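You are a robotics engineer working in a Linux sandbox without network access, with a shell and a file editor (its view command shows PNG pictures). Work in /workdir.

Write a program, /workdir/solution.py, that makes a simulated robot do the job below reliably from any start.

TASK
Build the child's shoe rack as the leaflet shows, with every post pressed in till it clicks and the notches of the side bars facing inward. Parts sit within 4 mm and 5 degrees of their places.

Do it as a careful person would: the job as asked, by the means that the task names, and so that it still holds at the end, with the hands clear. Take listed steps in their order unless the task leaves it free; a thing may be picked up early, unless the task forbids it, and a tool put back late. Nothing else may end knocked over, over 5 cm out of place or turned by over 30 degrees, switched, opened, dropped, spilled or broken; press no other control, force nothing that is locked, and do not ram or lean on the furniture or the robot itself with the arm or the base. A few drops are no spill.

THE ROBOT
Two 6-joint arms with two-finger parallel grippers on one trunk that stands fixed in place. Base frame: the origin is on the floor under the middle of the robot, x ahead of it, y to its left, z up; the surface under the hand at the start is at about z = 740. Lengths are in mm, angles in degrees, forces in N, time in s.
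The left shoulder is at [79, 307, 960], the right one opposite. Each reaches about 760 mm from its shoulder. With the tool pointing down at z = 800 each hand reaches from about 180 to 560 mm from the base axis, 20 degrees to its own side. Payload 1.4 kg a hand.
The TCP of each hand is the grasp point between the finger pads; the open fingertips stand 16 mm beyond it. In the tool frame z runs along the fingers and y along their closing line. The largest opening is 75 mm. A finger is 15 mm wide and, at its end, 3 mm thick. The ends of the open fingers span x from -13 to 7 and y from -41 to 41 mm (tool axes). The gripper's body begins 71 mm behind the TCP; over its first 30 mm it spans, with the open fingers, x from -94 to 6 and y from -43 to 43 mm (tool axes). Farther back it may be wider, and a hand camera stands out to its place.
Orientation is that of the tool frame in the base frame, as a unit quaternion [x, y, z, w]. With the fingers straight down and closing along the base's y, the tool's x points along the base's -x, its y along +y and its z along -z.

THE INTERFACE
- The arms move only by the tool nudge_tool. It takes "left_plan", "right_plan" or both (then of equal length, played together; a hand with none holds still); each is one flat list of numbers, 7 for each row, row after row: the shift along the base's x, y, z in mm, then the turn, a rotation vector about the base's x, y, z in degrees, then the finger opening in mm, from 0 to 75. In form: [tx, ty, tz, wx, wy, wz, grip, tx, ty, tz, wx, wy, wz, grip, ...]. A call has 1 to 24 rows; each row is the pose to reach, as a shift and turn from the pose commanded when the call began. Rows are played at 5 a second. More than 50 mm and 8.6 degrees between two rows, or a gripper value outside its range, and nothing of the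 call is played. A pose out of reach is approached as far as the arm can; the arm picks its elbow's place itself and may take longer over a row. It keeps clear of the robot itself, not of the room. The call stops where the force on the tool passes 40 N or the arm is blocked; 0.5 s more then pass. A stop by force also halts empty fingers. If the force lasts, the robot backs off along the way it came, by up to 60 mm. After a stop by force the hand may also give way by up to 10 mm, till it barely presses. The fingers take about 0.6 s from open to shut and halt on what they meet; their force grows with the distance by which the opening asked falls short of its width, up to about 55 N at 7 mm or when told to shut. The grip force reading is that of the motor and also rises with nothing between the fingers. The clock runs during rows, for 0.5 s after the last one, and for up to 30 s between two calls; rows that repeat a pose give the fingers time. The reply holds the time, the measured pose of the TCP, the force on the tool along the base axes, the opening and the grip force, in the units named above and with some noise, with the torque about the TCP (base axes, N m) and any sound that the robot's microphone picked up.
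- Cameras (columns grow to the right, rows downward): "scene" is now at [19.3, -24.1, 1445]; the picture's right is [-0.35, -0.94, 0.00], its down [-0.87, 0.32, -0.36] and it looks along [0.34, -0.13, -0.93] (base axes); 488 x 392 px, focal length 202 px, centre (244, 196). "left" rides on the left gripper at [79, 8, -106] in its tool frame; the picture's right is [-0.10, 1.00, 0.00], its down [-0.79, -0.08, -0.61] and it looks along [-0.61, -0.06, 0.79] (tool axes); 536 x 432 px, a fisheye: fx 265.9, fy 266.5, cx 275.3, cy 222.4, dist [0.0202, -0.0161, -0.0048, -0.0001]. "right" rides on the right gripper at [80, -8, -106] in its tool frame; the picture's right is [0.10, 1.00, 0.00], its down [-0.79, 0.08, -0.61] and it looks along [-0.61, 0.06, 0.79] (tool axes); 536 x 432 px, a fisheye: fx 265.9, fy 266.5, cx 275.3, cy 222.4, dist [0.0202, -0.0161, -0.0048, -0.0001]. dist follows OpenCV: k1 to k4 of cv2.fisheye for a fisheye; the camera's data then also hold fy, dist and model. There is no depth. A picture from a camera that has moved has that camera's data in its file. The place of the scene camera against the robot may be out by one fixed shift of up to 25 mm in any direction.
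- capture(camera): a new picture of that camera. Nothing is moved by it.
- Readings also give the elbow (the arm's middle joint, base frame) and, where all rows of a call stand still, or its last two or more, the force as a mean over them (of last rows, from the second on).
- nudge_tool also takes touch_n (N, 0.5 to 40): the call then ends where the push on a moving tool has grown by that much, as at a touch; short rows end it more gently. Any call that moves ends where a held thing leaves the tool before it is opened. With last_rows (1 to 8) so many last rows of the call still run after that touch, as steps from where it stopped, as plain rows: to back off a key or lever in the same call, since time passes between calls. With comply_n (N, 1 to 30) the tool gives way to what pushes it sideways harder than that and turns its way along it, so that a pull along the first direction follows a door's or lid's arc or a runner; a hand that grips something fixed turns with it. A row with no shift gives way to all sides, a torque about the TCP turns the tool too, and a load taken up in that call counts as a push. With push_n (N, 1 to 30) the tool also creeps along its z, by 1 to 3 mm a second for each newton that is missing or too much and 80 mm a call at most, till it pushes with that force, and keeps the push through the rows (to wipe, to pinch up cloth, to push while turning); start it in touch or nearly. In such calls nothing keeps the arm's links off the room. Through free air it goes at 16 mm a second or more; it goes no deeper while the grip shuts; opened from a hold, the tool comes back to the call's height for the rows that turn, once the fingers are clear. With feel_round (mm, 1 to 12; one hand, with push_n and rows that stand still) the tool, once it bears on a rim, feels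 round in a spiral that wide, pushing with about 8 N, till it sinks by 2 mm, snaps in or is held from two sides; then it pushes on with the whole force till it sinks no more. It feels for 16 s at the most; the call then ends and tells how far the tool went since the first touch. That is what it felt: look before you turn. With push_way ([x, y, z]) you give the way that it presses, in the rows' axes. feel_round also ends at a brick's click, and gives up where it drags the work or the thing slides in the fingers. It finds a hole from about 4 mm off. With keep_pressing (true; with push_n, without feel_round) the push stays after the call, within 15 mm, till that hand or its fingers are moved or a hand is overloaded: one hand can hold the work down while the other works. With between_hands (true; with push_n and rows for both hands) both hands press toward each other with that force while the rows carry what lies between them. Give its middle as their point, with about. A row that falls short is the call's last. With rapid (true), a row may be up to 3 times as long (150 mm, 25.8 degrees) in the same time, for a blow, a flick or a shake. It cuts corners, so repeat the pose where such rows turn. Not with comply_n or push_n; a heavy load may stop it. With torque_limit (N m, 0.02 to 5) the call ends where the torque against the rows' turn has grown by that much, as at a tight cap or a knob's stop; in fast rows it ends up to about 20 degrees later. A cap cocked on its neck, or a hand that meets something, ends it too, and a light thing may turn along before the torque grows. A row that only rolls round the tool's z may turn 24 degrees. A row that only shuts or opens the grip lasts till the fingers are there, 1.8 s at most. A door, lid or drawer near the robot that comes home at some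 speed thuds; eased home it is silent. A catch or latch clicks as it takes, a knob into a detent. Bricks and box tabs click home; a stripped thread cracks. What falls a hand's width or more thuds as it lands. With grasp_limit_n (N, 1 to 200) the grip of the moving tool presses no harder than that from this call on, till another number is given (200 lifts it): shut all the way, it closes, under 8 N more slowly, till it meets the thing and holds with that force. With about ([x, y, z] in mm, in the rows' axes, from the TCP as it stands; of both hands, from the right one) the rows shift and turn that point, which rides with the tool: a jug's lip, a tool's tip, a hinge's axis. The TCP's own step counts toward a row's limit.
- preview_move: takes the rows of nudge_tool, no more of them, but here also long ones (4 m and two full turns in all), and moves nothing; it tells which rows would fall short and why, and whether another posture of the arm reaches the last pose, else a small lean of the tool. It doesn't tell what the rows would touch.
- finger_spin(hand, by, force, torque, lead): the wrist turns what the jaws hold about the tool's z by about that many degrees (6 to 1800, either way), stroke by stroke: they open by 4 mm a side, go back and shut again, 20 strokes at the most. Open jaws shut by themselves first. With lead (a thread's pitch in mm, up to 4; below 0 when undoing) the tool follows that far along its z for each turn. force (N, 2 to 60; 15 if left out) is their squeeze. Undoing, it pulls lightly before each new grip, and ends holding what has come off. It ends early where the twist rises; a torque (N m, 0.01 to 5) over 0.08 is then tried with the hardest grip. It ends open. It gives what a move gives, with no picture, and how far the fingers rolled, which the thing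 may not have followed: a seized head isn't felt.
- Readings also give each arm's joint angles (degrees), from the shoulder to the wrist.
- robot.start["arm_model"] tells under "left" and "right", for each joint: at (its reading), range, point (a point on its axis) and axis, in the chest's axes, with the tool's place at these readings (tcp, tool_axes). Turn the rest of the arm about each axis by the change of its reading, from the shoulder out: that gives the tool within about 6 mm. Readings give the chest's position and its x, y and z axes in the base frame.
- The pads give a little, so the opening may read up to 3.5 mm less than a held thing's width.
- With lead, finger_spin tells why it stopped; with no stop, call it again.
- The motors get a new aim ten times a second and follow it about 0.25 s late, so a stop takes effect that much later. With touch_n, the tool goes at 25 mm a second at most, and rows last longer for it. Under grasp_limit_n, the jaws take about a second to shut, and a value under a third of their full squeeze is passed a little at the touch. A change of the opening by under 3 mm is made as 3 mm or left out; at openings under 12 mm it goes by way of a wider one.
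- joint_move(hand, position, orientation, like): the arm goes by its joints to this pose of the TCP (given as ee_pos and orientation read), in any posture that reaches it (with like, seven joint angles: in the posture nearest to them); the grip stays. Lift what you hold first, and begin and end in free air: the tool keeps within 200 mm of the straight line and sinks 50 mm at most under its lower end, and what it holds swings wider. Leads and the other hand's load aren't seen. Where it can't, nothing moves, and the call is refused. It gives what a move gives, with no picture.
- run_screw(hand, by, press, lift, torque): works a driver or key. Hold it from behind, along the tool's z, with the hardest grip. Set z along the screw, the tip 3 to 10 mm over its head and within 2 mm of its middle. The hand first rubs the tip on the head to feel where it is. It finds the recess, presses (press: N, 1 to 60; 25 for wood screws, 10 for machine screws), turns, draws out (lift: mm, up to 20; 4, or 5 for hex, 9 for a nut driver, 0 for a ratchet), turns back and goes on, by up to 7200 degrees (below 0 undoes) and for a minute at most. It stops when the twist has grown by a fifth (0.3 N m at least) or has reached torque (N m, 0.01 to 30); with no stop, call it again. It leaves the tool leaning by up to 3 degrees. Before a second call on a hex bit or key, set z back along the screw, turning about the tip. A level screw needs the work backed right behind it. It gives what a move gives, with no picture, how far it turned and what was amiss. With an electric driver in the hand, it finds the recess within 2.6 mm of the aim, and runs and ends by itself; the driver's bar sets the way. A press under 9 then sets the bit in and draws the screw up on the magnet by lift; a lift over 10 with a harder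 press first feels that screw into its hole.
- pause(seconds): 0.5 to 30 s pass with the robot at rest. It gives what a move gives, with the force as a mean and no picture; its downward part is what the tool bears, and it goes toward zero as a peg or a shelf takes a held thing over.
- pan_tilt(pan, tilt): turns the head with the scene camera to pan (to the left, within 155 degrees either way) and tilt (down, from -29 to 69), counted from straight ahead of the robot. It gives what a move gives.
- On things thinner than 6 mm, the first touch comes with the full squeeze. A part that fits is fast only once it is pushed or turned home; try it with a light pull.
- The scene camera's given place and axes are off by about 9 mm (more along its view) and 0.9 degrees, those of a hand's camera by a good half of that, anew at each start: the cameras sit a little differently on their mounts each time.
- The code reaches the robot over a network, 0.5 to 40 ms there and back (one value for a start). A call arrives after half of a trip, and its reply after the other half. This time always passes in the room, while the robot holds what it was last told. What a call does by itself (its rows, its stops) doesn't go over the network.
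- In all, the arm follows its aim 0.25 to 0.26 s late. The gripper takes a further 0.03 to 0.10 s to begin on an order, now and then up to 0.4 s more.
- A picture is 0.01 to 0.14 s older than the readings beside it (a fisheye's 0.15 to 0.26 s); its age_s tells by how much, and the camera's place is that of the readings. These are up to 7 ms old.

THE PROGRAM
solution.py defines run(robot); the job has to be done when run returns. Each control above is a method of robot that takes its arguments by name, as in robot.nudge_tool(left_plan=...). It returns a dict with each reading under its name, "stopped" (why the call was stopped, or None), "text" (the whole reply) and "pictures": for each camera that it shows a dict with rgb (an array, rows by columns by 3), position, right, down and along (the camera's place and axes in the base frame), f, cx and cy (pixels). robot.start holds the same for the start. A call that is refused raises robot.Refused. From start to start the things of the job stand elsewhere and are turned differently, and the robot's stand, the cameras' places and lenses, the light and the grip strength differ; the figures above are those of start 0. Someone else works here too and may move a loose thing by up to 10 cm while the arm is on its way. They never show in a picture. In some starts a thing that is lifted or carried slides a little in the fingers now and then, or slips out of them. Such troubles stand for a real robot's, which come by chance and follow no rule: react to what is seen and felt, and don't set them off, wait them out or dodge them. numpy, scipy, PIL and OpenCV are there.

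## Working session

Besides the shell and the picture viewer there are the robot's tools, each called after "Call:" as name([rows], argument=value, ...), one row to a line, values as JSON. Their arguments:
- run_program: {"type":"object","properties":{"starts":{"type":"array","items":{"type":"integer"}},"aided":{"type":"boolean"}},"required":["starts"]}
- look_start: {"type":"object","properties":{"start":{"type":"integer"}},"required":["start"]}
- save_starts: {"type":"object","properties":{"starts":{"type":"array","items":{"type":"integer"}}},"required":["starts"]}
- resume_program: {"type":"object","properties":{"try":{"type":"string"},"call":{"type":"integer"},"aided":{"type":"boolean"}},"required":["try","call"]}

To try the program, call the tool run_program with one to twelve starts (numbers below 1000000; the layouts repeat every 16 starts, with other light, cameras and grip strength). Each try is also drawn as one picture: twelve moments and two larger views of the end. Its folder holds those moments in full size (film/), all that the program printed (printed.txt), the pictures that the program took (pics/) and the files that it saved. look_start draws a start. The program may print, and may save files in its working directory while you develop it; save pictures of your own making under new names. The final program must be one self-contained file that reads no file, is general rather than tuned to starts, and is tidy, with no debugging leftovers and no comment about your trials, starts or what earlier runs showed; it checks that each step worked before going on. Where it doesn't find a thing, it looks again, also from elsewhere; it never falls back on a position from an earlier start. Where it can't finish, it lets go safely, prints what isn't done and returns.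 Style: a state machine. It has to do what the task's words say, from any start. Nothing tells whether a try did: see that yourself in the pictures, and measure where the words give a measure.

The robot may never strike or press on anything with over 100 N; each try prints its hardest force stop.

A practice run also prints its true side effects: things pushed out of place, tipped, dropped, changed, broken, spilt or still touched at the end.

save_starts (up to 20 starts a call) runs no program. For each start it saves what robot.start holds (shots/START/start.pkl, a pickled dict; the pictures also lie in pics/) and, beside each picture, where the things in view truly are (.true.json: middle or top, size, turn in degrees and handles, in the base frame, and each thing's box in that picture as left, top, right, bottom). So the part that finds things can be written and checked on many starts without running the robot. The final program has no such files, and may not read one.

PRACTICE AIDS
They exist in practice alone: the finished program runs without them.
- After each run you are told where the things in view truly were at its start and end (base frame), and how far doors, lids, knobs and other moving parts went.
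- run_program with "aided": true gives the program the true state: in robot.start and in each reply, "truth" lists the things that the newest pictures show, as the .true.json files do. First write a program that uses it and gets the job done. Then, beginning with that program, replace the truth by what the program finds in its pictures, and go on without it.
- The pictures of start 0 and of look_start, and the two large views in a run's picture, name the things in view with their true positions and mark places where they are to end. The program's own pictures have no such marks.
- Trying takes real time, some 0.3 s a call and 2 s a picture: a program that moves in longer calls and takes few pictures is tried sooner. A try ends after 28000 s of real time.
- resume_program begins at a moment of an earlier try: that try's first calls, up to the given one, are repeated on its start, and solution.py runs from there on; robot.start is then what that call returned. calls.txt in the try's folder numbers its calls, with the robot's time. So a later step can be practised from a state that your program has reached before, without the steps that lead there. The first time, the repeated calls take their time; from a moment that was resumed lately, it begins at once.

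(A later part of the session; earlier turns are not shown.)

```bash
cd /workdir; cat src/f_arm.py src/g_plan.py
```

```text
# ---------------------------------------------------------------- driving an arm

class Arm:
    """One soft arm. Each joint stops short of its aim by a band of friction, and each call blurs the aim a little.

    A small Kalman filter keeps track of the aim's error (a twist), the bands' widths and their middles.
    """

    STIFFNESS = np.array([80, 80, 80, 10, 10, 10]) * 1000.0
    FRICTION = np.array([0.3, 0.45, 1.05, 1.3, 1.0, 0.75]) * DEG
    PLAY_TAKEN = np.array([0.15, 0.6, 0.5, 0.6, 0.5, 0.4]) * DEG
    LEAST_RUN = np.array([0.4, 0.8, 0.8, 1, 1, 1]) * DEG
    RUN_UP = 18.0

    def __init__(self, robot, hand, belief, arms):
        self.robot, self.hand, self.belief, self.arms = robot, hand, belief, arms
        self.kin = belief.kin[hand]
        self.friction, self.middle = self.FRICTION.copy(), np.zeros(6)
        self.P = np.diag(np.r_[np.zeros(6), 0.25 * self.FRICTION, 0.12 * self.FRICTION] ** 2)
        self.sides, self.opening, self.clicks = np.ones(6), WIDE, 0
        self.read(robot.start)
        self.restart()
        belief.moved(hand, self.q, np.zeros(6), self.width)

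    def read(self, reply):
        """Takes the joint angles, sharpened by the finer reading of the tool's pose."""
        q = np.array(reply[self.hand + "_joint angles"])[JOINTS] * DEG
        T = pose(Rotation.from_quat(reply[self.hand + "_orientation"]).as_matrix(), reply[self.hand + "_ee_pos"])
        weights = np.array([10, 10, 10, 1000, 1000, 1000.0])
        A = self.kin.jacobian(q, T[:3, 3]) * weights[:, None]
        miss = weights * between(self.kin.forward(q), T)
        self.q = q + np.linalg.solve(A.T @ A + np.eye(6) / (0.03 * DEG) ** 2, A.T @ miss)
        self.width = reply[self.hand + "_grip_width"]

    def take_clicks(self):
        clicks, self.clicks = self.clicks, 0
        return clicks

    def restart(self):
        """After a stop, and at the start, the arm aims at about where it is."""
        self.aim = self.q.copy()
        self.P[:6, :6] += spread(6, 1.5)

    # From the wanted readings to the aims.

    def band(self, q):
        return self.friction + np.eye(6)[1] * 0.085 * DEG * abs(self.kin.weight_torque(q)[1])

    def bend(self, q, point, force):
        """How far the joints give when the tool exerts a force at a point."""
        return force @ self.kin.jacobian(q, point)[:3] / self.STIFFNESS

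    def rest(self, q):
        """The aim that keeps the joints at q in the middle of their bands."""
        load = self.belief.held(self.hand)
        if not load:
            return q + self.middle
        return q + self.middle + self.bend(q, (self.kin.forward(q) @ load.pose)[:3, 3], load.kind.weight * UP)

    def aim_for(self, q, sides):
        return self.rest(q) + sides * self.band(q)

    def reading_for(self, q, sides):
        """The readings at which the joints truly stand at q."""
        if not np.isfinite(q).all():
            raise Trouble("a pose is out of reach")
        return q - self.belief.joint_error(self.hand, q, sides)

    def direction(self, start, end):
        """The side toward which each joint goes; one that hardly moves keeps its side."""
        return np.where(np.abs(end - start) > 0.12 * DEG, np.sign(end - start), self.sides)

    # Playing them.

    def play(self, aims, blur=None):
        """Moves through the aims. With blur, how exactly a joint ends at its band's edge, the filter learns from it."""
        began, aims = self.q, np.clip(aims, *(self.kin.limits + [0.5 * DEG, -0.5 * DEG]).T)
        rows = [row for start, end in zip([self.aim, *aims], aims) for row in self.steps(start, end)]
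        for i in range(0, len(rows), 24):
            self.send(rows[i:i + 24])
        if blur:
            self.learn(began, rows, blur)
        self.belief.moved(self.hand, self.q, self.lean(), self.width)

    def steps(self, start, end):
        """The fewest even steps from one aim to another that a row may take."""
        for count in itertools.count(int(np.abs(end - start).max() / DEG / 7) + 1):
            rows = np.linspace(start, end, count + 1)
            T = self.kin.forward(rows)
            turns = norm(logm(T[1:, :3, :3] @ np.swapaxes(T[:-1, :3, :3], 1, 2)))
            if norm(np.diff(T[:, :3, 3], axis=0)).max() < 40 and turns.max() < 7.5 * DEG:
                return rows[1:]

    def lean(self):
        return np.clip((self.aim - self.rest(self.q)) / self.PLAY_TAKEN, -1, 1)

    def send(self, rows):
        here = self.kin.forward(self.aim)
        plan = [np.r_[between(here, T) / [1, 1, 1, DEG, DEG, DEG], self.opening] for T in self.kin.forward(np.array(rows))]
        plan = {self.hand + "_plan": np.ravel(plan).tolist()}
        try:
            if np.abs(np.array(rows) - self.aim).max() > 15 * DEG and "short" in self.robot.preview_move(**plan)["text"]:
                raise NoWay("the robot would not follow the way")
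            reply = self.robot.nudge_tool(**plan)
        except self.robot.Refused as refusal:
            raise Trouble(f"a move was refused: {refusal}") from refusal
        self.aim = rows[-1]
        self.P[:6, :6] += spread(0.35, 0.08)
        self.clicks += sum(len(re.findall("snap|click", line)) for line in reply["text"].splitlines() if "heard" in line)
        for arm in self.arms.values():
            arm.read(reply)
            if reply["stopped"] and arm is not self:
                arm.restart()
            self.belief.moved(arm.hand, arm.q, self.belief.lean[arm.hand], arm.width)
        if reply["stopped"] or "out of reach" in reply["text"]:
            self.restart()
            raise Trouble(reply["stopped"] or "a move fell short")

    def learn(self, q, rows, blur):
        """Compares how far the joints lag behind their aim with what was expected."""
        band, offset, run = self.band(self.q), self.rest(self.q) - self.q, np.zeros(6)
        for aim in rows:
            step = np.clip(q, aim - offset - band, aim - offset + band) - q
            q, run = q + step, np.where(step * run < 0, 0, run) + step
        lag = self.aim - offset - self.q
        driven = (np.abs(run) > 0.25 * DEG) & ((self.aim - offset - q) * np.sign(run) > 0.9 * band)
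        sides = np.where(driven, np.sign(run), np.sign(lag) * (np.abs(lag) > band))
        surprise = np.where(sides != 0, lag - sides * band, 0)
        T = self.kin.forward(self.q)
        J = self.kin.jacobian(self.q, T[:3, 3])
        J = np.linalg.inv(np.vstack([J[:3], T[:3, :3].T @ J[3:]]))
        if np.abs(surprise).max() > 1.5 * DEG:
            self.P[:6, :6] += spread(15, 4)
        H = np.hstack([-J, np.diag(sides), np.eye(6)])
        noise = J @ spread(0.45, 0.05) @ J.T + np.diag(np.where(sides != 0, blur * self.FRICTION, 10 * DEG) ** 2)
        gain = self.P @ H.T @ np.linalg.inv(H @ self.P @ H.T + noise)
        step = gain @ surprise
        self.P -= gain @ H @ self.P
        self.P[6:, 6:] += np.diag(np.tile(0.015 * self.FRICTION, 2) ** 2)
        self.aim = self.aim + J @ step[:6]
        self.friction, self.middle = self.friction + step[6:12], self.middle + step[12:]

    # Kinds of move.

    def leg(self, start, goal):
        """Aims for a quick move from one true posture to another."""
        self.sides = self.direction(start, goal)
        first, last = (self.aim_for(self.reading_for(q, self.sides), self.sides) for q in (start, goal))
        return [first + 0.1 * (last - first), last, last]

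    def legs(self, postures):
        postures = [self.belief.angles(self.hand), *postures]
        return [aim for start, goal in zip(postures, postures[1:]) for aim in self.leg(start, goal)]

    def travel(self, postures):
        aims = self.legs(postures)
        self.play(aims + aims[-1:], 0.3)

    def settle(self, T, way, vias=()):
        """Comes to rest exactly at T: each joint makes its last run from a known side, as for going on along the way."""
        goal, before = self.kin.inverse(np.array([T, shifted(T, -self.RUN_UP * way)]))
        sides = self.direction(before, goal)
        lead = sides * np.maximum(np.abs(np.nan_to_num(goal - before)), self.LEAST_RUN)
        end = self.reading_for(goal, sides)
        aims = self.legs([*vias, goal - lead])[:-2]
        aims += [self.aim_for(end - lead, self.sides)] * 2
        self.sides = sides
        self.play(aims + [self.aim_for(end - k * lead, sides) for k in (2 / 3, 1 / 3, 0, 0, 0)], 0.08)

    def glide(self, T, way, length, step=8.0, blur=None):
        """Goes in a straight line along the way, for the given length, to T."""
        left = np.linspace(length, 0, int(length / step) + 2)
        postures = self.kin.inverse(np.array([shifted(T, -d * way) for d in left]))
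        sides = self.sides = self.direction(postures[0], postures[-1])
        aims = []
        for q in postures[1:]:
            q = self.reading_for(q, sides)
            aims.append(np.where((q - self.q) * sides > 0.03 * DEG, self.aim_for(q, sides), self.aim_for(self.q, 0.6 * sides)))
        self.play(aims + aims[-1:], blur)

    def withdraw(self, way, length):
        """Backs off in a straight line, as far as the arm reaches."""
        here = self.belief.tool(self.hand)
        lengths = np.linspace(0, length, 7)
        reached = self.kin.margin(self.kin.inverse(np.array([shifted(here, d * way) for d in lengths]))) > 0
        length = lengths[np.cumprod(reached).sum() - 1] * reached[0]
        self.glide(shifted(here, length * way), way, length, 12, 0.3)

    def press(self, q, point, force):
        """Pushes straight down at a point, from the readings q at which the push is nil."""
        bend, band = self.bend(q, point, -force * UP), self.band(q)
        aim = q + self.middle + bend + np.clip(2 * bend / band, -1, 1) * band
        self.play([self.aim + k * (aim - self.aim) for k in (0.25, 0.5, 0.75, 1, 1, 1)])

    def relax(self, q):
        aim = q + self.middle
        self.play([self.aim + k * (aim - self.aim) for k in (1 / 3, 2 / 3, 1, 1)])

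    def grip(self, opening):
        self.opening = opening
        self.play([self.aim] * 2)
        if self.width < opening - 6:
            self.play([self.aim] * 4)
# ---------------------------------------------------------------- choosing grasps, relays and viewpoints

Grasp = collections.namedtuple("Grasp", "pose opening cost firm")
Move = collections.namedtuple("Move", "cost action hand part place tool opening partner", defaults=[None])
HOVER = 55.0
SPINS = np.array([turn("z", angle) for angle in range(0, 360, 15)])


def pinch(point, azimuth, tilt, depth):
    """A hand that has the point on the middle line of its pads, this far beyond the TCP."""
    return tool(point, azimuth, tilt) @ at(6 - 0.4 * depth, 0, -depth)


def rod_grasps(opening, rows):
    return [Grasp(flip @ pinch([0, 0, along], 0, tilt, depth), opening, cost, True)
            for along, tilt, depth, cost in rows for flip in (np.eye(4), turn("y", 180))]


def bar_grasps(rows):
    return [Grasp(turn("z", side) @ at(0, 0, 21) @ turn("y", roll) @ pinch([0, along, 0], 90, tilt, depth),
                  46 if abs(roll) > 45 else 38, cost, not roll) for along, tilt, roll, depth, cost in rows for side in (0, 180)]


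BAR_GRASPS = bar_grasps(
    [(0, 0, 0, 4, 0.1), (0, 15, 0, 4, 0), (0, 30, 0, 4, 0.3), (0, 45, 0, 4, 1), (0, -15, 0, 4, 0.6),
     (-21, 0, 0, 4, 0.8), (-21, 30, 0, 4, 0.8), (21, 0, 0, 4, 0.8), (-46, 15, 0, 4, 2), (-46, 45, 0, 4, 3.5)]
    + [(along, tilt, 0, 8, 1.2) for along in (-21, 0, 21) for tilt in (-20, -10, 0)] + [(33, tilt, 0, 8, 2) for tilt in (-8, 8)]
    + [(0, tilt, side * roll, 9, roll / 6) for tilt in (0, 20) for roll in (15, 26, 37) for side in (-1, 1)]
    + [(along, tilt, roll, 9, 2) for along, tilt in ((-50, 35), (50, -20), (-50, 0)) for roll in (-90, 90, 180)])
GRASPS = {
    POST: rod_grasps(36, [(42, 30, 0, 0), (42, 43, 0, 0.5), (42, 15, 0, 0.8), (33, 62, 9, 3), (33, 90, 9, 5),
                          (-33, 90, 9, 5), (33, -55, 9, 4)]),
    RAIL: rod_grasps(30, [(0, 90, 6, 0), (0, 70, 6, 0.5), (0, 110, 6, 0.5), (45, 90, 6, 1), (45, 70, 6, 1.3),
                          (-45, 90, 6, 1), (0, 90, 10.5, 1.5), (45, 80, 10.5, 2.5), (-45, 90, 10.5, 2.5)]),
    MIDDLE_BAR: BAR_GRASPS, TOP_BAR: BAR_GRASPS}


def moved_with(kind, old, new, T):
    """Pose T, moved as a part has moved from old to new; a rod's turn about itself or end for end doesn't count."""
    if kind.round:
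        a, b = old[:3, 2], new[:3, 2]
        new = pose(aligned(a, np.sign(a @ b) * b)[:3, :3] @ old[:3, :3], new[:3, 3])
    return new @ inv(old) @ T


def way_in(purpose, T):
    """The direction in which a hand comes to its pose."""
    if purpose == "meet":
        return T[..., :3, 2]
    across = T[..., :3, 1] * (purpose == "pick")
    return unit(across * across[..., 2:] - UP)


class Planner:
    """Rates hand poses by reach and clearance, and finds the cheapest chain of grasps that brings a part to its seat."""

    RELAY, CHEAP = {"hand_over": 3.0, "set_down": 4.0}, 4.5

    def __init__(self, belief, room, sight, start):
        self.belief, self.room, self.sight = belief, room, sight
        self.random, self.whim, self.shunned = np.random.default_rng(2), 0.0, []
        self.fields = {hand: View(hand, start["pictures"][hand]) for hand in HANDS}
        for hand, field in self.fields.items():
            field.cover_hand(MOUNTS[hand], WIDE)
            field.open = cv2.erode(field.open, np.ones((21, 21)))

    def shun(self, move, cost):
        """Hand poses like those of a move that has failed cost more from now on."""
        self.shunned += [(m.hand, m.tool, cost) for m in (move, move.partner) if m]

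    def rate(self, hand, T, opening, purpose, part):
        """The cost of each pose in an array: infinite if the hand can't come to it."""
        kin = self.belief.kin[hand]
        q = kin.inverse(np.array([shifted(T, -d * way_in(purpose, T)) for d in (0, 0.4 * HOVER, HOVER + 10)]))
        margin = kin.margin(q).min(0)
        cost = np.where(margin > 5, (np.maximum(22 - margin, 0) / 9) ** 2, np.inf)
        if purpose != "meet":
            cost[T[:, 2, 2] > -0.25] = np.inf
        i = np.flatnonzero(np.isfinite(cost))
        if len(i):
            gaps = self.room.clearance(hand, q[:, i], opening, ignore=[part], alone=True)
            gap = np.minimum(gaps.min(0), gaps[-1] - 6)
            cost[i] += np.where(gap > 0, (np.maximum(12 - gap, 0) / 6) ** 2, np.inf) + (np.maximum(22 - gaps[-1], 0) / 9) ** 2
            lever = kin.jacobian(q[0, i], T[i, :3, 3])[:, 2]
            give = np.sum(lever ** 2 / Arm.STIFFNESS, 1)
            cost[i] += (give / 5.5) ** 3 * (1 if purpose == "press" else 0.3) + 0.3 * (q[0, i, 5] / 1.5) ** 2
            if purpose == "press":
                aim = q[0, i] - 24 * lever / Arm.STIFFNESS
                cost[i] += 12 * ((kin.margin(aim) < 0) | (self.room.own_gap(self.room.body(hand, aim, opening)) < 0))
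            if part.kind.round:
                cost[i] += (1 if purpose == "meet" else 12) * T[i, 2, 1] ** 2
        for _, failed, penalty in (entry for entry in self.shunned if entry[0] == hand):
            cost += penalty * np.exp(-np.sum(((T - failed)[:, :3] / [0.5, 0.5, 0.5, 50]) ** 2, (1, 2)))
        return cost + self.whim * self.random.random(len(cost))

    def options(self, hand, part, grasps, places, purpose):
        """For each place of a part and each grasp: the cost and pose of the hand, a rod being turned as suits best."""
        spins = SPINS if part.kind.round else SPINS[:1]
        T = np.array(places)[:, None, None] @ spins @ np.array([g.pose for g in grasps])[:, None]
        cost, openings = np.zeros(T.shape[:3]), np.array([g.opening for g in grasps])
        for opening in set(openings):
            some = T[:, openings == opening]
            cost[:, openings == opening] = self.rate(hand, some.reshape(-1, 4, 4), opening, purpose, part).reshape(some.shape[:3])
        return cost.min(2), np.take_along_axis(T, cost.argmin(2)[:, :, None, None, None], 2)[:, :, 0]

    def stations(self, kind):
        """Poses in the air at which a part may go from hand to hand."""
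        level = aligned(kind.axis, np.array([0, 1.0, 0])) @ at(*-kind.shape.ball[:3])
        yaws, rolls = ((0, -25, 25), [0]) if kind.round else ([0], range(0, 360, 30))
        return [at(x, 0, z) @ turn("z", yaw + end) @ turn("y", roll) @ level for x, z in ((300, 1080), (380, 1060), (350, 1150))
                for yaw in yaws for end in (0, 180) for roll in rolls]

    def spots(self, part):
        """Poses for a bar on the table, with free room round them; rods would roll away."""
        if part.kind.round:
            return []
        low, high = self.room.low + 20, self.room.high - 20
        steps = np.arange(2500)[:, None] * [0.81917, 0.67104, 0.5497] + self.whim
        places = np.r_[low, 0] + steps % 1 * np.r_[high - low, 360]
        places = np.array([at(x, y, TABLE) @ turn("z", angle) @ part.kind.rests[0] for x, y, angle in places])
        balls = moved_balls(places, part.kind.balls)
        inside = np.all((balls[..., :2] > low) & (balls[..., :2] < high), (1, 2))
        return places[inside][self.room.distance(balls[inside] + [0, 0, 14, 0], [part]).min(1) > 13][:300]

    @staticmethod
    def apart(kind, grasps):
        """For each two grasps: nothing if both hands fit on the part at once, else infinity."""
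        hands = np.array([moved_balls(g.pose, hand_balls(g.opening + 10)[0]) for g in grasps])
        if kind.round:
            hands[..., 0], hands[..., 1] = norm(hands[..., :2]), 0
        return np.array([np.where(ball_gaps(hands, balls) > 14, 0, np.inf) for balls in hands])

    def relays(self, part, grasps, value, wanted, spots):
        """Lowers the value of each grasp where another hand or a spot on the table helps.

        Returns the first moves of these ways, and the cost of going on from each spot.
        Of the awkward grasps, only the wanted ones are followed up on the table.
        """
        moves, onward, price = {}, np.zeros(0), np.array([g.cost for g in grasps])
        stations, apart = self.stations(part.kind), self.apart(part.kind, grasps)
        air = {hand: self.options(hand, part, grasps, stations, "meet") for hand in HANDS}
        used = {hand: np.flatnonzero(wanted[hand] | (price < 1)) for hand in HANDS}
        table = {hand: self.options(hand, part, [grasps[g] for g in used[hand]], spots, "pick") for hand in HANDS if len(spots)}
        for _, hand in itertools.product(range(2), HANDS):
            other = OTHER[hand]
            total = air[hand][0][:, :, None] + apart + (air[other][0] + price + value[other])[:, None] + self.RELAY["hand_over"]
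            for g in np.flatnonzero(total.min((0, 2)) < value[hand]):
                s, k = np.unravel_index(total[:, g].argmin(), total[:, g].shape)
                T, value[hand][g] = air[hand][1][s, g], total[s, g, k]
                place = T @ inv(grasps[g].pose)
                partner = Move(0, "meet", other, part, place, air[other][1][s, k], grasps[k].opening + 10)
                moves[hand, g] = Move(total[s, g, k], "hand_over", hand, part, place, T, grasps[g].opening + 10, partner)
            if table:
                onward = np.min([(table[h][0] + (price + value[h])[used[h]]).min(1) for h in HANDS], 0)
                total = table[hand][0] + onward[:, None] + self.RELAY["set_down"]
                for g, costs, tools in zip(used[hand], total.T, table[hand][1].swapaxes(0, 1)):
                    s = costs.argmin()
                    if costs[s] < value[hand][g]:
                        value[hand][g] = costs[s]
                        moves[hand, g] = Move(costs[s], "set_down", hand, part, spots[s], tools[s], grasps[g].opening)
        return moves, onward

    def seatings(self, part, grasps, seat):
        """For each hand and grasp, the cost of bringing the part home; and the moves that do it."""
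        place, value, moves = self.belief.shelf.pose @ seat.pose, {}, {}
        places = [place, place @ turn("y", 180)][:1 + part.kind.round]
        for hand in HANDS:
            cost, T = self.options(hand, part, grasps, places, "press" if part.kind is POST else "fit")
            value[hand] = cost.min(0) + [0 if g.firm else np.inf for g in grasps]
            for g, end in enumerate(cost.argmin(0)):
                moves[hand, g] = Move(value[hand][g], "fit", hand, part, place, T[end, g], grasps[g].opening)
        return value, moves

    def pick(self, parts, seats, surcharges=None):
        """Shares the parts out among the seats: pairs of a seat and the move that takes up its part, the cheapest first."""
        grasps = GRASPS[parts[0].kind]
        price = np.array([g.cost for g in grasps])
        picks = {hand: [self.options(hand, part, grasps, [part.pose], "pick") for part in parts] for hand in HANDS}
        costs = np.array([[cost[0] + price for cost, _ in picks[hand]] for hand in HANDS])
        costs += 0 if surcharges is None else surcharges[:, None]
        wanted = dict(zip(HANDS, np.isfinite(costs).any(1)))
        values = [self.seatings(parts[0], grasps, seat)[0] for seat in seats]
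        for with_help in (False, True):
            for value in values if with_help else ():
                self.relays(parts[0], grasps, value, wanted, self.spots(parts[0]))
            totals = np.array([[costs[h] + value[hand] for h, hand in enumerate(HANDS)] for value in values])
            plans = []
            for s, p in zip(*linear_sum_assignment(totals.min((1, 3)).clip(max=100))):
                h, g = np.unravel_index(totals[s, :, p].argmin(), totals[s, :, p].shape)
                T = picks[HANDS[h]][p][1][0, g]
                plans.append((seats[s], Move(totals[s, h, p, g], "pick", HANDS[h], parts[p], parts[p].pose, T, grasps[g].opening)))
            if max(move.cost for _, move in plans) < self.CHEAP:
                break
        return sorted(plans, key=lambda plan: plan[1].cost)

    def carry(self, part, seat):
        """The best next move for a held part."""
        grasps = [self.present_grasp(part)] + GRASPS[part.kind]
        value, moves = self.seatings(part, grasps, seat)
        if value[part.hand][0] > self.CHEAP:
            wanted = {hand: np.arange(len(grasps)) < (hand == part.hand) for hand in HANDS}
            moves.update(self.relays(part, grasps, value, wanted, self.spots(part))[0])
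        return moves[part.hand, 0]

    @staticmethod
    def present_grasp(part):
        return Grasp(inv(part.pose), 46 if part.kind in BARS else GRASPS[part.kind][0].opening, np.inf, True)

    def holds(self, part, purpose):
        """Each grasp of a part where it is, for each hand, with the move that takes it."""
        grasps = GRASPS[part.kind]
        for hand in HANDS:
            cost, T = self.options(hand, part, grasps, [part.pose], purpose)
            for g, grasp in enumerate(grasps):
                yield grasp, Move(cost[0, g] + grasp.cost, purpose, hand, part, part.pose, T[0, g], grasp.opening)

    def easiest(self, part, purpose):
        return min((move for _, move in self.holds(part, purpose)), key=lambda move: move.cost)

    def standing_aside(self, posts, bars):
        """For each loose post, a surcharge unless it is among those that most keep a hand from one of the bars."""
        gaps = np.full(len(posts), 20.0)
        for bar in bars:
            with self.room.foreseen((), (POST,)):
                move = self.easiest(bar, "pick")
            if self.easiest(bar, "pick").cost > move.cost + 3:
                q = self.belief.kin[move.hand].inverse(np.array([shifted(move.tool, rise * UP) for rise in (0, 25, HOVER)]))
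                body = self.room.body(move.hand, q, move.opening).reshape(-1, 4)
                gaps = np.minimum(gaps, [ball_gaps(moved_balls(post.pose, POST.balls), body) for post in posts])
        return np.minimum((gaps - gaps.min()) / 2, 10)

    def stow(self, bar, seat, future):
        """The next move toward standing a bar where it is easy to bring to its seat in the future."""
        grasps, moves = GRASPS[bar.kind], [Move(np.inf, "set_down", bar.hand, bar, None, None, 0)]
        with self.room.foreseen(future[0], ()):
            spots = self.spots(bar)
        with self.room.foreseen(*future):
            onward = self.relays(bar, grasps, self.seatings(bar, grasps, seat)[0], dict.fromkeys(HANDS, False), spots)[1]
        if bar.hand:
            holds = [(self.present_grasp(bar), moves[0]._replace(cost=0))]
        else:
            holds = sorted(self.holds(bar, "pick"), key=lambda hold: hold[1].cost)[:12]
        for grasp, move in holds if len(spots) else ():
            cost, T = self.options(move.hand, bar, [grasp], spots, "pick")
            total = move.cost + self.RELAY["set_down"] + cost[:, 0] + onward
            s = total.argmin()
            move = move._replace(place=spots[s], tool=T[s, 0], opening=grasp.opening) if bar.hand else move
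            moves.append(move._replace(cost=total[s]))
        return min(moves, key=lambda move: move.cost)

    def lookout(self, hand, points, distance, across=None, unlike=(), avoid=None):
        """A pose from which the hand's camera has the points in plain view, if possible along a given line."""
        belief, kin, count, centre = self.belief, self.belief.kin[hand], 4000, points.mean(0)
        azimuth, tilt, right, down, far = self.random.uniform([-150, -15, -0.7, -0.8, 0.75], [150, 65, 0.7, 0.2, 1.5], (count, 5)).T
        T = np.tile(np.eye(4), (count, 1, 1))
        T[:, :3, :3] = Rotation.from_euler("ZY", np.c_[azimuth, 180 - tilt], degrees=True).as_matrix()
        seen_at = apply(MOUNTS[hand], unit(np.c_[right, down, np.ones(count)]) * distance * far[:, None])
        T[:, :3, 3] = centre - (T[:, :3, :3] @ seen_at[..., None])[..., 0]
        T[0] = belief.tool(hand)
        q, cameras = kin.inverse(T), T @ MOUNTS[hand]
        P, rays = apply(np.linalg.inv(cameras), points), centre - cameras[:, :3, 3]
        shown = self.fields[hand].shows(P)
        score = -1.5 * np.abs(np.log(norm(rays) / distance)) + 0.8 * unit(P)[..., 2].min(1)
        score += 2 * np.abs(unit(rays) @ across) if across is not None else -unit(rays)[:, 2]
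        score -= sum(1.5 * np.exp(-norm(cameras[:, :3, 3] - eye) / 90) for eye in unlike)
        score -= 0.15 * np.nan_to_num(norm(q - belief.angles(hand))) + 1e3 * (kin.margin(q) < 10)
        score -= np.nan_to_num(np.maximum(q[:, 4] / DEG - 125, 0) / 20) ** 2
        order = np.argsort(-score - 4 * shown.mean(1))[:500]
        order = order[score[order] > -100]
        if len(order) and avoid is not None:
            order = order[ball_gaps(self.room.body(hand, q[order], WIDE), avoid) > 35]
        order = order[self.room.clearance(hand, q[order], WIDE) > 25][:30] if len(order) else order
        for i in order:
            shown[i] &= self.sight.unhidden(P[i] * 0.95, P[i] * 0.95, None, *self.sight.surroundings(hand, cameras[i]))
        return T[order[np.argmax(score[order] + 4 * shown[order].mean(1))]] if len(order) else None
```

```bash
cd /workdir; sed -n 1,330p src/h_job.py
```

```text
# ---------------------------------------------------------------- the job

FORCES, BAR_FORCES = (16, 20, 24, 28), (10,)


class Seat:
    """Where a part belongs on the shelf, and how deep it goes in. A post is fast only once it has clicked."""

    def __init__(self, name, kind, T, depth):
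        self.name, self.kind, self.pose, self.depth = name, kind, T, depth
        self.part, self.clicks, self.presses, self.relays, self.troubles = None, 0, 0, 0, 0

    def empty(self):
        self.part, self.clicks, self.presses = None, 0, 0

    def done(self):
        return self.part is not None and (self.clicks > 0 or self.kind is not POST)


def leaflet():
    """The steps of the leaflet, each a list of seats. The shelf's x points to the robot's left, its y toward the robot."""
    steps = []
    for storey, (level, bar) in enumerate((("lower", MIDDLE_BAR), ("upper", TOP_BAR))):
        up = at(0, 0, storey * STOREY)
        sides, rows = (("left", 1), ("right", -1)), (("far", -1), ("middle", 0), ("near", 1))
        steps.append([Seat(f"{level} {row} {side} post", POST, up @ at(x * SOCKET_X, y * SOCKET_Y, POST_MIDDLE), 18)
                      for row, y in rows if y for side, x in sides])
        steps.append([Seat(f"{side} {bar.name}", bar, up @ at(x * SOCKET_X, 0, BAR_FOOT) @ turn("z", 90 + 90 * x), 18)
                      for side, x in sides])
        steps.append([Seat(f"{level} {row} rail", RAIL, up @ at(0, y * NOTCH_PITCH, RAIL_MIDDLE) @ turn("y", 90), 15)
                      for row, y in rows])
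    return steps


def feet(kind, T):
    """The lower end of an upright part, or both ends of a level one."""
    ends = apply(T, kind.ends)
    return ends[ends[:, 2] < ends[:, 2].min() + 50]


class Job:
    """The state machine. Each state is a method that returns the name of the next, or raises Trouble."""

    PATIENCE = 10
    PARKS = {"left": tool([300, 470, 1020], 35, 10), "right": tool([300, -470, 1020], -35, 10)}

    def __init__(self, robot):
        self.robot, self.belief, self.arms = robot, Belief(robot.start), {}
        self.room, self.sight = Room(self.belief), Sight(self.belief)
        self.planner = Planner(self.belief, self.room, self.sight, robot.start)
        for hand in HANDS:
            self.arms[hand] = Arm(robot, hand, self.belief, self.arms)
        self.steps = leaflet()
        self.seat, self.move, self.later_seat, self.stowed = self.steps[0][0], None, None, []
        self.zones, self.searches, self.inspections = {}, 0, 0
        self.last_seen = np.array([400.0, 300.0])

    def run(self, state="survey"):
        while state:
            try:
                state = getattr(self, state)()
            except Trouble as trouble:
                print(f"{self.seat.name}, {state}: {trouble}")
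                if state in ("pick", "hand_over", "set_down", "fit"):
                    self.planner.shun(self.move, 6 if isinstance(trouble, NoWay) else 1)
                self.seat.troubles += 1
                state = "finish" if self.seat.troubles > self.PATIENCE else "recover"

    # Getting about.

    def claim(self, hand, T, force=0):
        """The room that an arm needs at T; to press, it has to aim far below."""
        kin = self.belief.kin[hand]
        q = kin.inverse(T)
        bend = self.arms[hand].bend(q, T[:3, 3], -force * UP)
        return self.room.body(hand, q + np.outer([0, 0.35, 0.7, 1.05], bend), 40, self.belief.held(hand)).reshape(-1, 4)

    def reach(self, hand, T, opening=None, way=None, claim=None):
        """Takes a hand to T, exactly if the way in is given. The other hand makes room, also for what is claimed."""
        belief, arm, other = self.belief, self.arms[hand], OTHER[hand]
        q = arm.kin.inverse(T)
        if arm.kin.margin(q) < 1:
            raise NoWay("a pose is out of reach")
        width = max(arm.width, opening or 0)
        may_park = not belief.held(other) and norm(between(belief.tool(other), self.PARKS[other])[:3]) > 60
        needed = np.vstack([self.claim(hand, T)] + ([] if claim is None else [claim]))
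        crowded = may_park and ball_gaps(needed, self.room.body(other, belief.angles(other), WIDE)) < 20
        vias = None if crowded else self.room.route(hand, q, width)
        if vias is None and may_park and T is not self.PARKS[hand]:
            self.reach(other, self.PARKS[other])
        if vias is None:
            vias = self.room.route(hand, q, width)
        if vias is None:
            raise NoWay(f"the {hand} arm finds no free way")
        if opening:
            arm.opening = opening
        if way is None:
            arm.travel([*vias, q])
        else:
            arm.settle(T, way, vias)
        self.check_load(hand)

    def write_off(self, part):
        """The part is not where it was believed to be: it will have to be looked for."""
        self.last_seen = self.belief.where(part)[:2, 3]
        for seat in itertools.chain(*self.steps):
            if seat.part is part:
                seat.empty()
        self.belief.lose(part)

    def check_load(self, hand):
        part = self.belief.held(hand)
        if part and self.arms[hand].width < part.kind.width - 7:
            self.write_off(part)
            raise Trouble(f"the {part.kind.name} has slipped out of the fingers")

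    def let_go(self, move, way):
        arm = self.arms[move.hand]
        arm.grip(move.opening)
        arm.withdraw(-way, HOVER)

    # Looking.

    def look(self, hand):
        """Takes a picture, corrects the belief by it, and looks in it for whatever is missing or has been moved."""
        belief = self.belief
        view = self.sight.view(hand, self.robot.capture(camera=hand)["pictures"][hand])
        self.sight.follow_all(view, belief.known())
        for thing in belief.known():
            if thing.misses == 1 and thing.base is None and thing.kind not in STORES:
                self.unsettle(thing, 2.5)
                self.sight.follow(view, thing)
        self.sight.discover(view, (self.room.window - 480, self.room.window + 10))
        for thing in belief.known():
            if thing.misses >= 3 and thing.kind.width and not (thing.built or thing.hand):
                self.write_off(thing)
        if self.room.low is not None:
            self.room.take_stock()
        return view

    def look_at(self, hand, points, distance, **wishes):
        T = self.planner.lookout(hand, points, distance, **wishes)
        if T is None:
            return None
        try:
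            self.reach(hand, T, WIDE)
        except NoWay:
            return None
        return self.look(hand)

    def look_over(self, hand, zone):
        """Looks at a patch of the table, each time from another side."""
        points = np.array([[min(zone[0] + x, self.room.window), zone[1] + y, TABLE + 20]
                           for x in (-110, 0, 110) for y in (-110, 0, 110)])
        view = self.look_at(hand, points, 330, unlike=self.zones[zone])
        self.zones[zone].append(self.belief.camera(hand)[:3, 3])
        return view

    def unsettle(self, thing, size=1.0):
        """Allows for a thing having slid: between the jaws if it is held, else on what it stands on."""
        if thing.hand:
            frame, doubt = self.belief.tool(thing.hand), spread([3, 0.2, 3], [0.3, 3, 0.3])
        else:
            frame, doubt = at(*thing.pose[:3, 3]), spread([2, 2, 0.02], [0.01, 0.01, 150 / thing.kind.length])
        self.belief.loosen(thing, frame, doubt * size ** 2)

    def misfit(self, part, place):
        """From each foot of a part to where it belongs."""
        gaps = feet(part.kind, place)[None] - feet(part.kind, self.belief.where(part))[:, None]
        return gaps[np.arange(len(gaps)), norm(gaps).argmin(1)]

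    def off_centre(self, part, place):
        """How far the part is beside its place; across a rail's notches counts less, since they guide it in."""
        gaps = (self.misfit(part, place) @ self.belief.shelf.pose[:3, :3])[:, :2]
        return norm(gaps * [1, 0.4 if part.kind is RAIL else 1]).max()

    def unsure(self, part, axes=slice(0, 2)):
        """How well the feet of a part are known against the shelf, in mm: sideways unless other axes are named."""
        T = self.belief.where(part)
        doubt = self.belief.doubt(part, self.belief.thing_moves(self.belief.shelf))
        return max(np.sqrt(np.diag(carried(doubt, T, at(*foot)))[axes].sum()) for foot in feet(part.kind, T))

    def watch(self, hand, part, place, **wishes):
        """The hand looks at the feet of a part from the side, along the jaws if it is held; at a rail, at its nearer end."""
        T = self.belief.where(part)
        points = feet(part.kind, T)
        across = self.belief.tool(part.hand)[:3, 1] if part.hand else np.cross(UP, T[:3, :3] @ part.kind.axis)
        if part.kind is RAIL:
            end = points[norm(points - self.belief.kin[hand].points[0]).argmin()]
            points = np.array([end, end + 0.3 * (place[:3, 3] - end)])
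            across = 3 * unit(self.belief.shelf.pose[:3, 1] + UP + 0.3 * unit(place[:3, 3] - end))
        points = np.vstack([points + rise * UP for rise in (-25, 0, 15)])
        return self.look_at(hand, points, 210, across=across, **wishes)

    # Taking hold.

    def take_hold(self, move):
        """Comes up to a part, looks whether it still is where it was, and grips it."""
        belief, arm, part = self.belief, self.arms[move.hand], move.part
        way = way_in(move.action, move.tool)
        T = moved_with(part.kind, move.place, belief.where(part), move.tool)
        self.reach(move.hand, shifted(T, -HOVER * way), move.opening, way, self.claim(move.hand, T, FORCES[-1] * (move.action == "press")))
        if not part.base:
            self.unsettle(part)
        seen = part.seen
        self.look(move.hand)
        if part.pose is not None and part.seen == seen and (part.misses or not part.built):
            self.reach(move.hand, shifted(T, -(HOVER + 35) * way), way=way)
            self.look(move.hand)
        if part.pose is None or part.misses:
            if part.pose is not None and not part.hand and not self.belief.shelf.misses:
                self.write_off(part)
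            raise Trouble(f"the {part.kind.name} is not where it was")
        before, T = T, moved_with(part.kind, move.place, belief.where(part), move.tool)
        if norm(between(before, T) * [1, 1, 1, 60, 60, 60]) > 22:
            raise Trouble(f"the {part.kind.name} has been moved")
        for _ in range(3):
            arm.settle(T, way)
            if norm(between(belief.tool(move.hand), T)[:3]) < 2.5:
                break
        arm.grip(0)
        if arm.width < part.kind.width - 7:
            self.let_go(move, way)
            if part.built:
                self.write_off(part)
            raise Trouble(f"the fingers missed the {part.kind.name}")

    def lay_in_jaws(self, part):
        """The jaws have squared the part up, unless their opening shows that it sits askew."""
        across = np.abs(part.pose[1, :3])
        width = part.kind.width if part.kind.round or across[0] > across[2] else 25.3
        if self.arms[part.hand].width < width - 0.3:
            self.belief.clamp(part)
        else:
            self.belief.loosen(part, self.belief.tool(part.hand), spread(2.5, 4))
            self.look(part.hand)

    def push_home(self, hand):
        """Presses a post ever harder till it clicks; a bar only needs a light push."""
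        arm, seat = self.arms[hand], self.seat
        q, seat.presses = arm.q, seat.presses + 1
        try:
            for force in FORCES if seat.kind is POST else BAR_FORCES:
                if not arm.clicks:
                    arm.press(q, self.belief.tool(hand)[:3, 3], force)
        except Trouble as trouble:
            print(f"{seat.name}: {trouble}")
        seat.clicks += arm.take_clicks()
        arm.relax(q)
        self.unsettle(self.belief.shelf, 0.7)

    def future_of(self, kind):
        """The seats for a kind of bar; and which seats will be filled, and which loose kinds used up, by its turn."""
        step = next(i for i, step in enumerate(self.steps) if step[0].kind is kind)
        filled = [seat for seat in itertools.chain(*self.steps[:step]) if not seat.part]
        return self.steps[step], (filled, (POST, MIDDLE_BAR) if kind is TOP_BAR else ())

    def loose(self, *kinds):
        return [t for t in self.belief.of(*kinds) if t.pose is not None and not t.built]

    def rescue(self):
        """A seat and a move that takes up its bar ahead of its turn, or None.

        A bar is moved if the growing rack would put it out of reach, or if, once its posts are in,
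        it would have to be set down and taken anew.
        """
        for kind in BARS:
            bars, (seats, future) = self.loose(kind), self.future_of(kind)
            due = future[0] == self.steps[self.steps.index(seats) - 1]
            with self.room.foreseen(*future):
                later = [self.planner.easiest(bar, "pick").cost for bar in bars if future[0]]
            urgent = [bar for bar, cost in zip(bars, later) if self.stowed.count(bar) < 3
                      and (due or cost > self.planner.easiest(bar, "pick").cost + 5)]
            with self.room.foreseen(*future):
                plans = self.planner.pick(bars, seats) if urgent else ()
            for seat, plan in plans:
                if plan.part in urgent and plan.cost > self.planner.CHEAP:
                    move = self.planner.stow(plan.part, seat, future)
                    if move.cost < plan.cost + (1.5 if due else -3):
                        self.stowed.append(plan.part)
                        return seat, move
        return None

    # The states.

    def survey(self):
        """Finds the shelf from the head, then the other things and the arms' errors from the hands."""
        belief, room = self.belief, self.room
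        for hand in HANDS:
            self.reach(hand, self.PARKS[hand], WIDE)
        for head in (None, (0, 58), (-15, 66), (15, 50)):
            if head:
                self.robot.pan_tilt(pan=head[0], tilt=head[1])
            overview = self.sight.view("scene", self.robot.capture(camera="scene")["pictures"]["scene"])
            self.sight.discover(overview, (150, 700))
            if belief.shelf.pose is not None:
                break
        else:
            raise Trouble("the shelf is not to be seen")
        room.window, room.leaflet_end = self.sight.back_of_table(overview) + [-15, 15]
        x, y = belief.shelf.pose[:2, 3]
        zones = [(x, y + 130), (x - 90, y + 330), (x + 100, y + 330), (x, y - 130), (x - 60, y - 330), (x + 60, y - 330),
                 (x, y + 500), (x - 130, y), (x + 130, y)]
        self.zones = {zone: [] for zone in zones}
        for hand, tour in (("left", zones[:3]), ("right", zones[3:6])):
            views = [view for view in (self.look_over(hand, zone) for zone in tour) if view]
            if not views or not self.sight.find_fingers(hand, views):
                raise Trouble(f"the {hand} camera doesn't make out its fingers")
        for zone in zones[6:] + zones:
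            if len(belief.known()) < len(KIT) and self.searches < 6:
                self.searches += 1
                self.look_over("left" if zone[1] >= y else "right", zone)
        if any(store.pose is None for store in belief.of(*STORES)):
            raise Trouble("the post block or the rail holder is not to be seen")
        room.window, room.leaflet_end = self.sight.back_of_table(overview) + [-2, 8]
        room.take_stock()
        return "choose"

    def choose(self):
        """Picks the next seat in the leaflet's order, and the part and hand for it."""
        if self.room.low is None:
            return "survey"
        if any(self.belief.held(hand) for hand in HANDS):
            return "carry"
        seats = next((left for left in ([s for s in step if not s.done()] for step in self.steps) if left), None)
        if not seats:
            return "inspect"
        self.seat = next((seat for seat in seats if seat.part), seats[0])
        self.planner.whim = min(self.seat.troubles, 3) * 0.7
        if self.seat.part:
```

```bash
cd /workdir; sed -n 330,600p src/h_job.py
```

```text
        if self.seat.part:
            return "press"
        self.later_seat, self.move = self.rescue() or (None, None)
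        if self.move:
            return "pick"
        parts = self.loose(self.seat.kind)
        if not parts:
            return "search"
        surcharges = self.planner.standing_aside(parts, self.loose(MIDDLE_BAR)) if self.seat.kind is POST else None
        self.seat, self.move = self.planner.pick(parts, seats if self.seat.kind in BARS else seats[:1], surcharges)[0]
        if np.isinf(self.move.cost):
            if any(t.pose is None for t in self.belief.of(self.seat.kind)):
                return "search"
            raise Trouble(f"no hand can bring a {self.seat.kind.name} there")
        return "pick"

    def search(self):
        """Looks over the table for a missing part, first near where one was last seen."""
        self.searches += 1
        if self.searches % 4 == 0:
            self.seat.troubles += 1
        if self.seat.troubles > self.PATIENCE:
            raise Trouble(f"no {self.seat.kind.name} is to be found")
        zone = min(self.zones, key=lambda z: norm(z - self.last_seen) + 130 * len(self.zones[z]))
        self.look_over("left" if zone[1] + 30 * (-1) ** self.searches > 0 else "right", zone)
        return "choose"

    def pick(self):
        move = self.move
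        self.take_hold(move)
        store = move.part.base
        self.belief.hand_to(move.part, move.hand)
        if store:
            self.unsettle(store, 0.6)
        self.arms[move.hand].withdraw(UP, HOVER)
        self.check_load(move.hand)
        self.lay_in_jaws(move.part)
        return "carry"

    def carry(self):
        part = next(self.belief.held(hand) for hand in HANDS if self.belief.held(hand))
        if part.kind is self.seat.kind:
            self.move = self.planner.carry(part, self.seat)
        else:
            self.move = self.planner.stow(part, self.later_seat, self.future_of(part.kind)[1])
        if np.isinf(self.move.cost):
            self.lay_aside(part)
            raise Trouble(f"the {part.kind.name} is held so that it can't be fitted")
        self.seat.relays += self.move.action != "fit"
        if self.seat.relays > 6:
            self.seat.relays -= 3
            raise Trouble(f"the {part.kind.name} is passed on again and again")
        return self.move.action

    def hand_over(self):
        move, part = self.move, self.move.part
        self.reach(move.hand, move.tool)
        self.unsettle(part)
        self.look(move.hand)
        self.take_hold(move.partner)
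        self.belief.hand_to(part, move.partner.hand)
        self.let_go(move, way_in("meet", move.tool))
        self.check_load(move.partner.hand)
        self.lay_in_jaws(part)
        return "carry"

    def set_down(self):
        """Stands a bar on the table, to take it anew with another grasp or hand."""
        belief, move, part = self.belief, self.move, self.move.part
        self.reach(move.hand, shifted(move.tool, HOVER * UP), way=-UP, claim=self.claim(move.hand, move.tool))
        self.unsettle(part)
        self.look(move.hand)
        T = shifted(move.place @ inv(part.pose), -UP)
        if self.room.clearance(move.hand, belief.kin[move.hand].inverse(T), move.opening) < -4:
            raise Trouble("the bar has slid in the fingers")
        self.arms[move.hand].settle(T, -UP)
        belief.put(part, move.place, spread([2, 2, 0.2], [0.2, 0.2, 2]), belief.shelf)
        part.base = None
        self.let_go(move, way_in("pick", move.tool))
        return "choose"

    def fit(self):
        """Lines the held part up over its seat by both cameras, and lowers it in."""
        belief, move, seat, part = self.belief, self.move, self.seat, self.move.part
        arm, watcher, eyes = self.arms[move.hand], OTHER[move.hand], []

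        def place():
            return belief.shelf.pose @ seat.pose

        def goal(gap):
            return shifted(moved_with(part.kind, move.tool @ part.pose, place(), move.tool), gap * UP)

        claim = self.claim(move.hand, goal(0), {POST: FORCES[-1], RAIL: 4}.get(part.kind, BAR_FORCES[-1]))
        apart_from_rails = belief.shelf.pose[:3, 1] * 40 * (part.kind is RAIL)
        self.reach(move.hand, shifted(goal(seat.depth + 25), apart_from_rails), way=-UP, claim=claim)
        self.unsettle(part)
        self.unsettle(belief.shelf, 0.5)
        self.look(move.hand)
        for _ in range(3):
            seen = part.seen
            self.watch(watcher, part, place(), unlike=eyes, avoid=claim)
            eyes.append(belief.camera(watcher)[:3, 3])
            if part.seen > seen and self.unsure(part) < 1.3:
                break
        if self.unsure(part) > 2.5 or belief.shelf.misses:
            raise Trouble(f"the {part.kind.name} and its seat are not seen well enough")
        shift = between(move.tool, goal(0))
        if norm(shift[:3]) > 25 or np.isinf(self.planner.rate(move.hand, goal(0)[None], move.opening, "fit", part)[0]):
            raise Trouble(f"the {part.kind.name} or the shelf has moved")
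        for _ in range(3):
            self.hover(arm, goal(seat.depth + 5), place())
            self.look(watcher)
            self.hover(arm, goal(seat.depth + 5), place(), 1.0)
            arm.take_clicks()
            arm.glide(goal(-0.5), -UP, seat.depth + 5, 4.5)
            if arm.clicks or self.is_in(part, place(), watcher):
                return "secure"
            arm.withdraw(UP, 14)
            self.unsettle(part, 0.4)
            self.unsettle(belief.shelf)
            self.look(move.hand)
        raise Trouble(f"the {part.kind.name} doesn't go in")

    def hover(self, arm, T, place, good=0.0):
        """Settles over a seat till the held part is lined up with it."""
        for _ in range(4):
            if self.off_centre(self.belief.held(arm.hand), place) < good:
                break
            arm.settle(T, -UP)
            self.check_load(arm.hand)
            good = max(good, 1.0) + 0.15

    def is_in(self, part, place, watcher):
        """Whether the held part has sunk into its seat; a level one may have tipped, so the picture has to tell."""
        if part.kind is not POST:
            self.belief.jolt(part.hand)
            self.unsettle(part, 0.7)
            self.unsettle(self.belief.shelf, 0.5)
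            self.look(watcher)
            self.belief.jolt(part.hand)
        return np.abs(self.misfit(part, place)[:, 2]).max() < 7

    def secure(self):
        """The part is in its seat: it is pressed home, and the hand lets go."""
        belief, move, seat, part = self.belief, self.move, self.seat, self.move.part
        belief.put(part, belief.shelf.pose @ seat.pose, SEATED, belief.shelf)
        seat.part, part.built, part.side = part, True, 9
        self.planner.shunned.clear()
        if part.kind is not RAIL:
            self.push_home(move.hand)
        self.let_go(move, -UP)
        self.unsettle(belief.shelf, 0.5)
        if part.kind is not POST and not self.lies_in(seat):
            raise Trouble(f"the {part.kind.name} has not sunk into its place")
        return "choose"

    def lies_in(self, seat):
        """Measures where a rail or bar lies; if that is not in its seat, it counts as a loose part again."""
        belief, part = self.belief, seat.part
        for rise, doubt in ((0, spread(2.5, 0.8)), (6, spread(6, 2.5))):
            belief.put(part, shifted(belief.shelf.pose @ seat.pose, rise * UP), doubt, belief.shelf)
            for hand in HANDS:
                self.look(hand)
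            for hand in HANDS:
                if self.unsure(part, [2]) > 1.8 and part.misses < 2:
                    self.watch(hand, part, part.pose)
            if self.unsure(part, [2]) < 2.5:
                break
        else:
            self.write_off(part)
            return False
        place = belief.shelf.pose @ seat.pose
        if norm(self.misfit(part, place)).max() < 5.5:
            belief.put(part, place, spread([0.3, 0.8, 1.2], 0.2) if part.kind is RAIL else SEATED, belief.shelf)
            return True
        seat.empty()
        part.base, part.built = None, False
        return False

    def press(self):
        """Takes hold of a post that has not clicked yet, and presses it again."""
        seat = self.seat
        if seat.presses >= 3:
            print(f"{seat.name}: pressed with the full force, but no click was heard")
            seat.clicks = 1
            return "choose"
        move = self.move = self.planner.easiest(seat.part, "press")
        if np.isinf(move.cost):
            raise Trouble("no hand can press it")
        self.take_hold(move)
        self.push_home(move.hand)
        self.let_go(move, -UP)
        return "choose"

    def inspect(self):
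        """Looks the finished rack over from both sides."""
        belief = self.belief
        self.inspections += 1
        for hand, x in zip(HANDS, (SOCKET_X, -SOCKET_X)):
            points = [(k * x, y, RAIL_MIDDLE + z) for k in (1, 0.4) for y in (-NOTCH_PITCH, NOTCH_PITCH) for z in (0, STOREY)]
            self.look_at(hand, apply(belief.shelf.pose, points), 300, across=belief.shelf.pose[:3, 1])
        rails = [seat for step in self.steps for seat in step if seat.kind is RAIL]
        suspects = [seat for seat in rails if seat.part.misses and self.inspections < 3]
        return "finish" if all([self.lies_in(seat) for seat in suspects]) else "choose"

    def recover(self):
        """Frees the hands from wherever they are, so that the job can be planned anew."""
        for hand, arm in self.arms.items():
            self.check_load(hand)
            part = self.belief.held(hand)
            if not part and arm.opening == 0:
                arm.grip(max(36, arm.width + 20))
            gap = self.room.clearance(hand, self.belief.angles(hand), arm.width, part)
            if gap < 10:
                near_other = gap < self.room.clearance(hand, self.belief.angles(hand), arm.width, part, alone=True)
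                with contextlib.suppress(Trouble):
                    arm.withdraw(-self.belief.tool(hand)[:3, 2] if near_other else UP, 45)
        return "choose"

    def lay_aside(self, part):
        """Lowers a held part onto a free place on the table, and lets go."""
        hand, room = part.hand, self.room
        kin = self.belief.kin[hand]
        for x, y, azimuth, tilt in self.planner.random.uniform([*room.low, -90, 0], [*room.high, 90, 45], (400, 4)):
            T = tool([x, y, TABLE], azimuth, tilt)
            balls = np.vstack([moved_balls(T @ part.pose, part.kind.balls), moved_balls(T, hand_balls(40)[0])])
            T = shifted(T, (TABLE + 2 - np.min(balls[:, 2] - balls[:, 3])) * UP)
            q = kin.inverse(np.array([shifted(T, rise * UP) for rise in (0, 15, HOVER)]))
            if kin.margin(q).min() > 8 and room.clearance(hand, q[1:], 40, part, alone=True).min() > 14:
                self.reach(hand, shifted(T, HOVER * UP), way=-UP, claim=self.claim(hand, T))
                self.arms[hand].settle(T, -UP)
                self.write_off(part)
                self.let_go(Move(0, "set_down", hand, part, None, T, 40), -UP)
                return

    def finish(self):
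        """Puts down what is still held, takes the hands away and says what is not done."""
        for hand in HANDS:
            try:
                self.recover()
                if self.belief.held(hand):
                    self.lay_aside(self.belief.held(hand))
                self.reach(hand, self.PARKS[hand])
            except Trouble as trouble:
                print(f"the {hand} hand is not parked: {trouble}")
        missing = [seat.name for step in self.steps for seat in step if not seat.done()]
        print("Not done: " + ", ".join(missing) if missing else "The rack is built.")


def run(robot):
    Job(robot).run()
```

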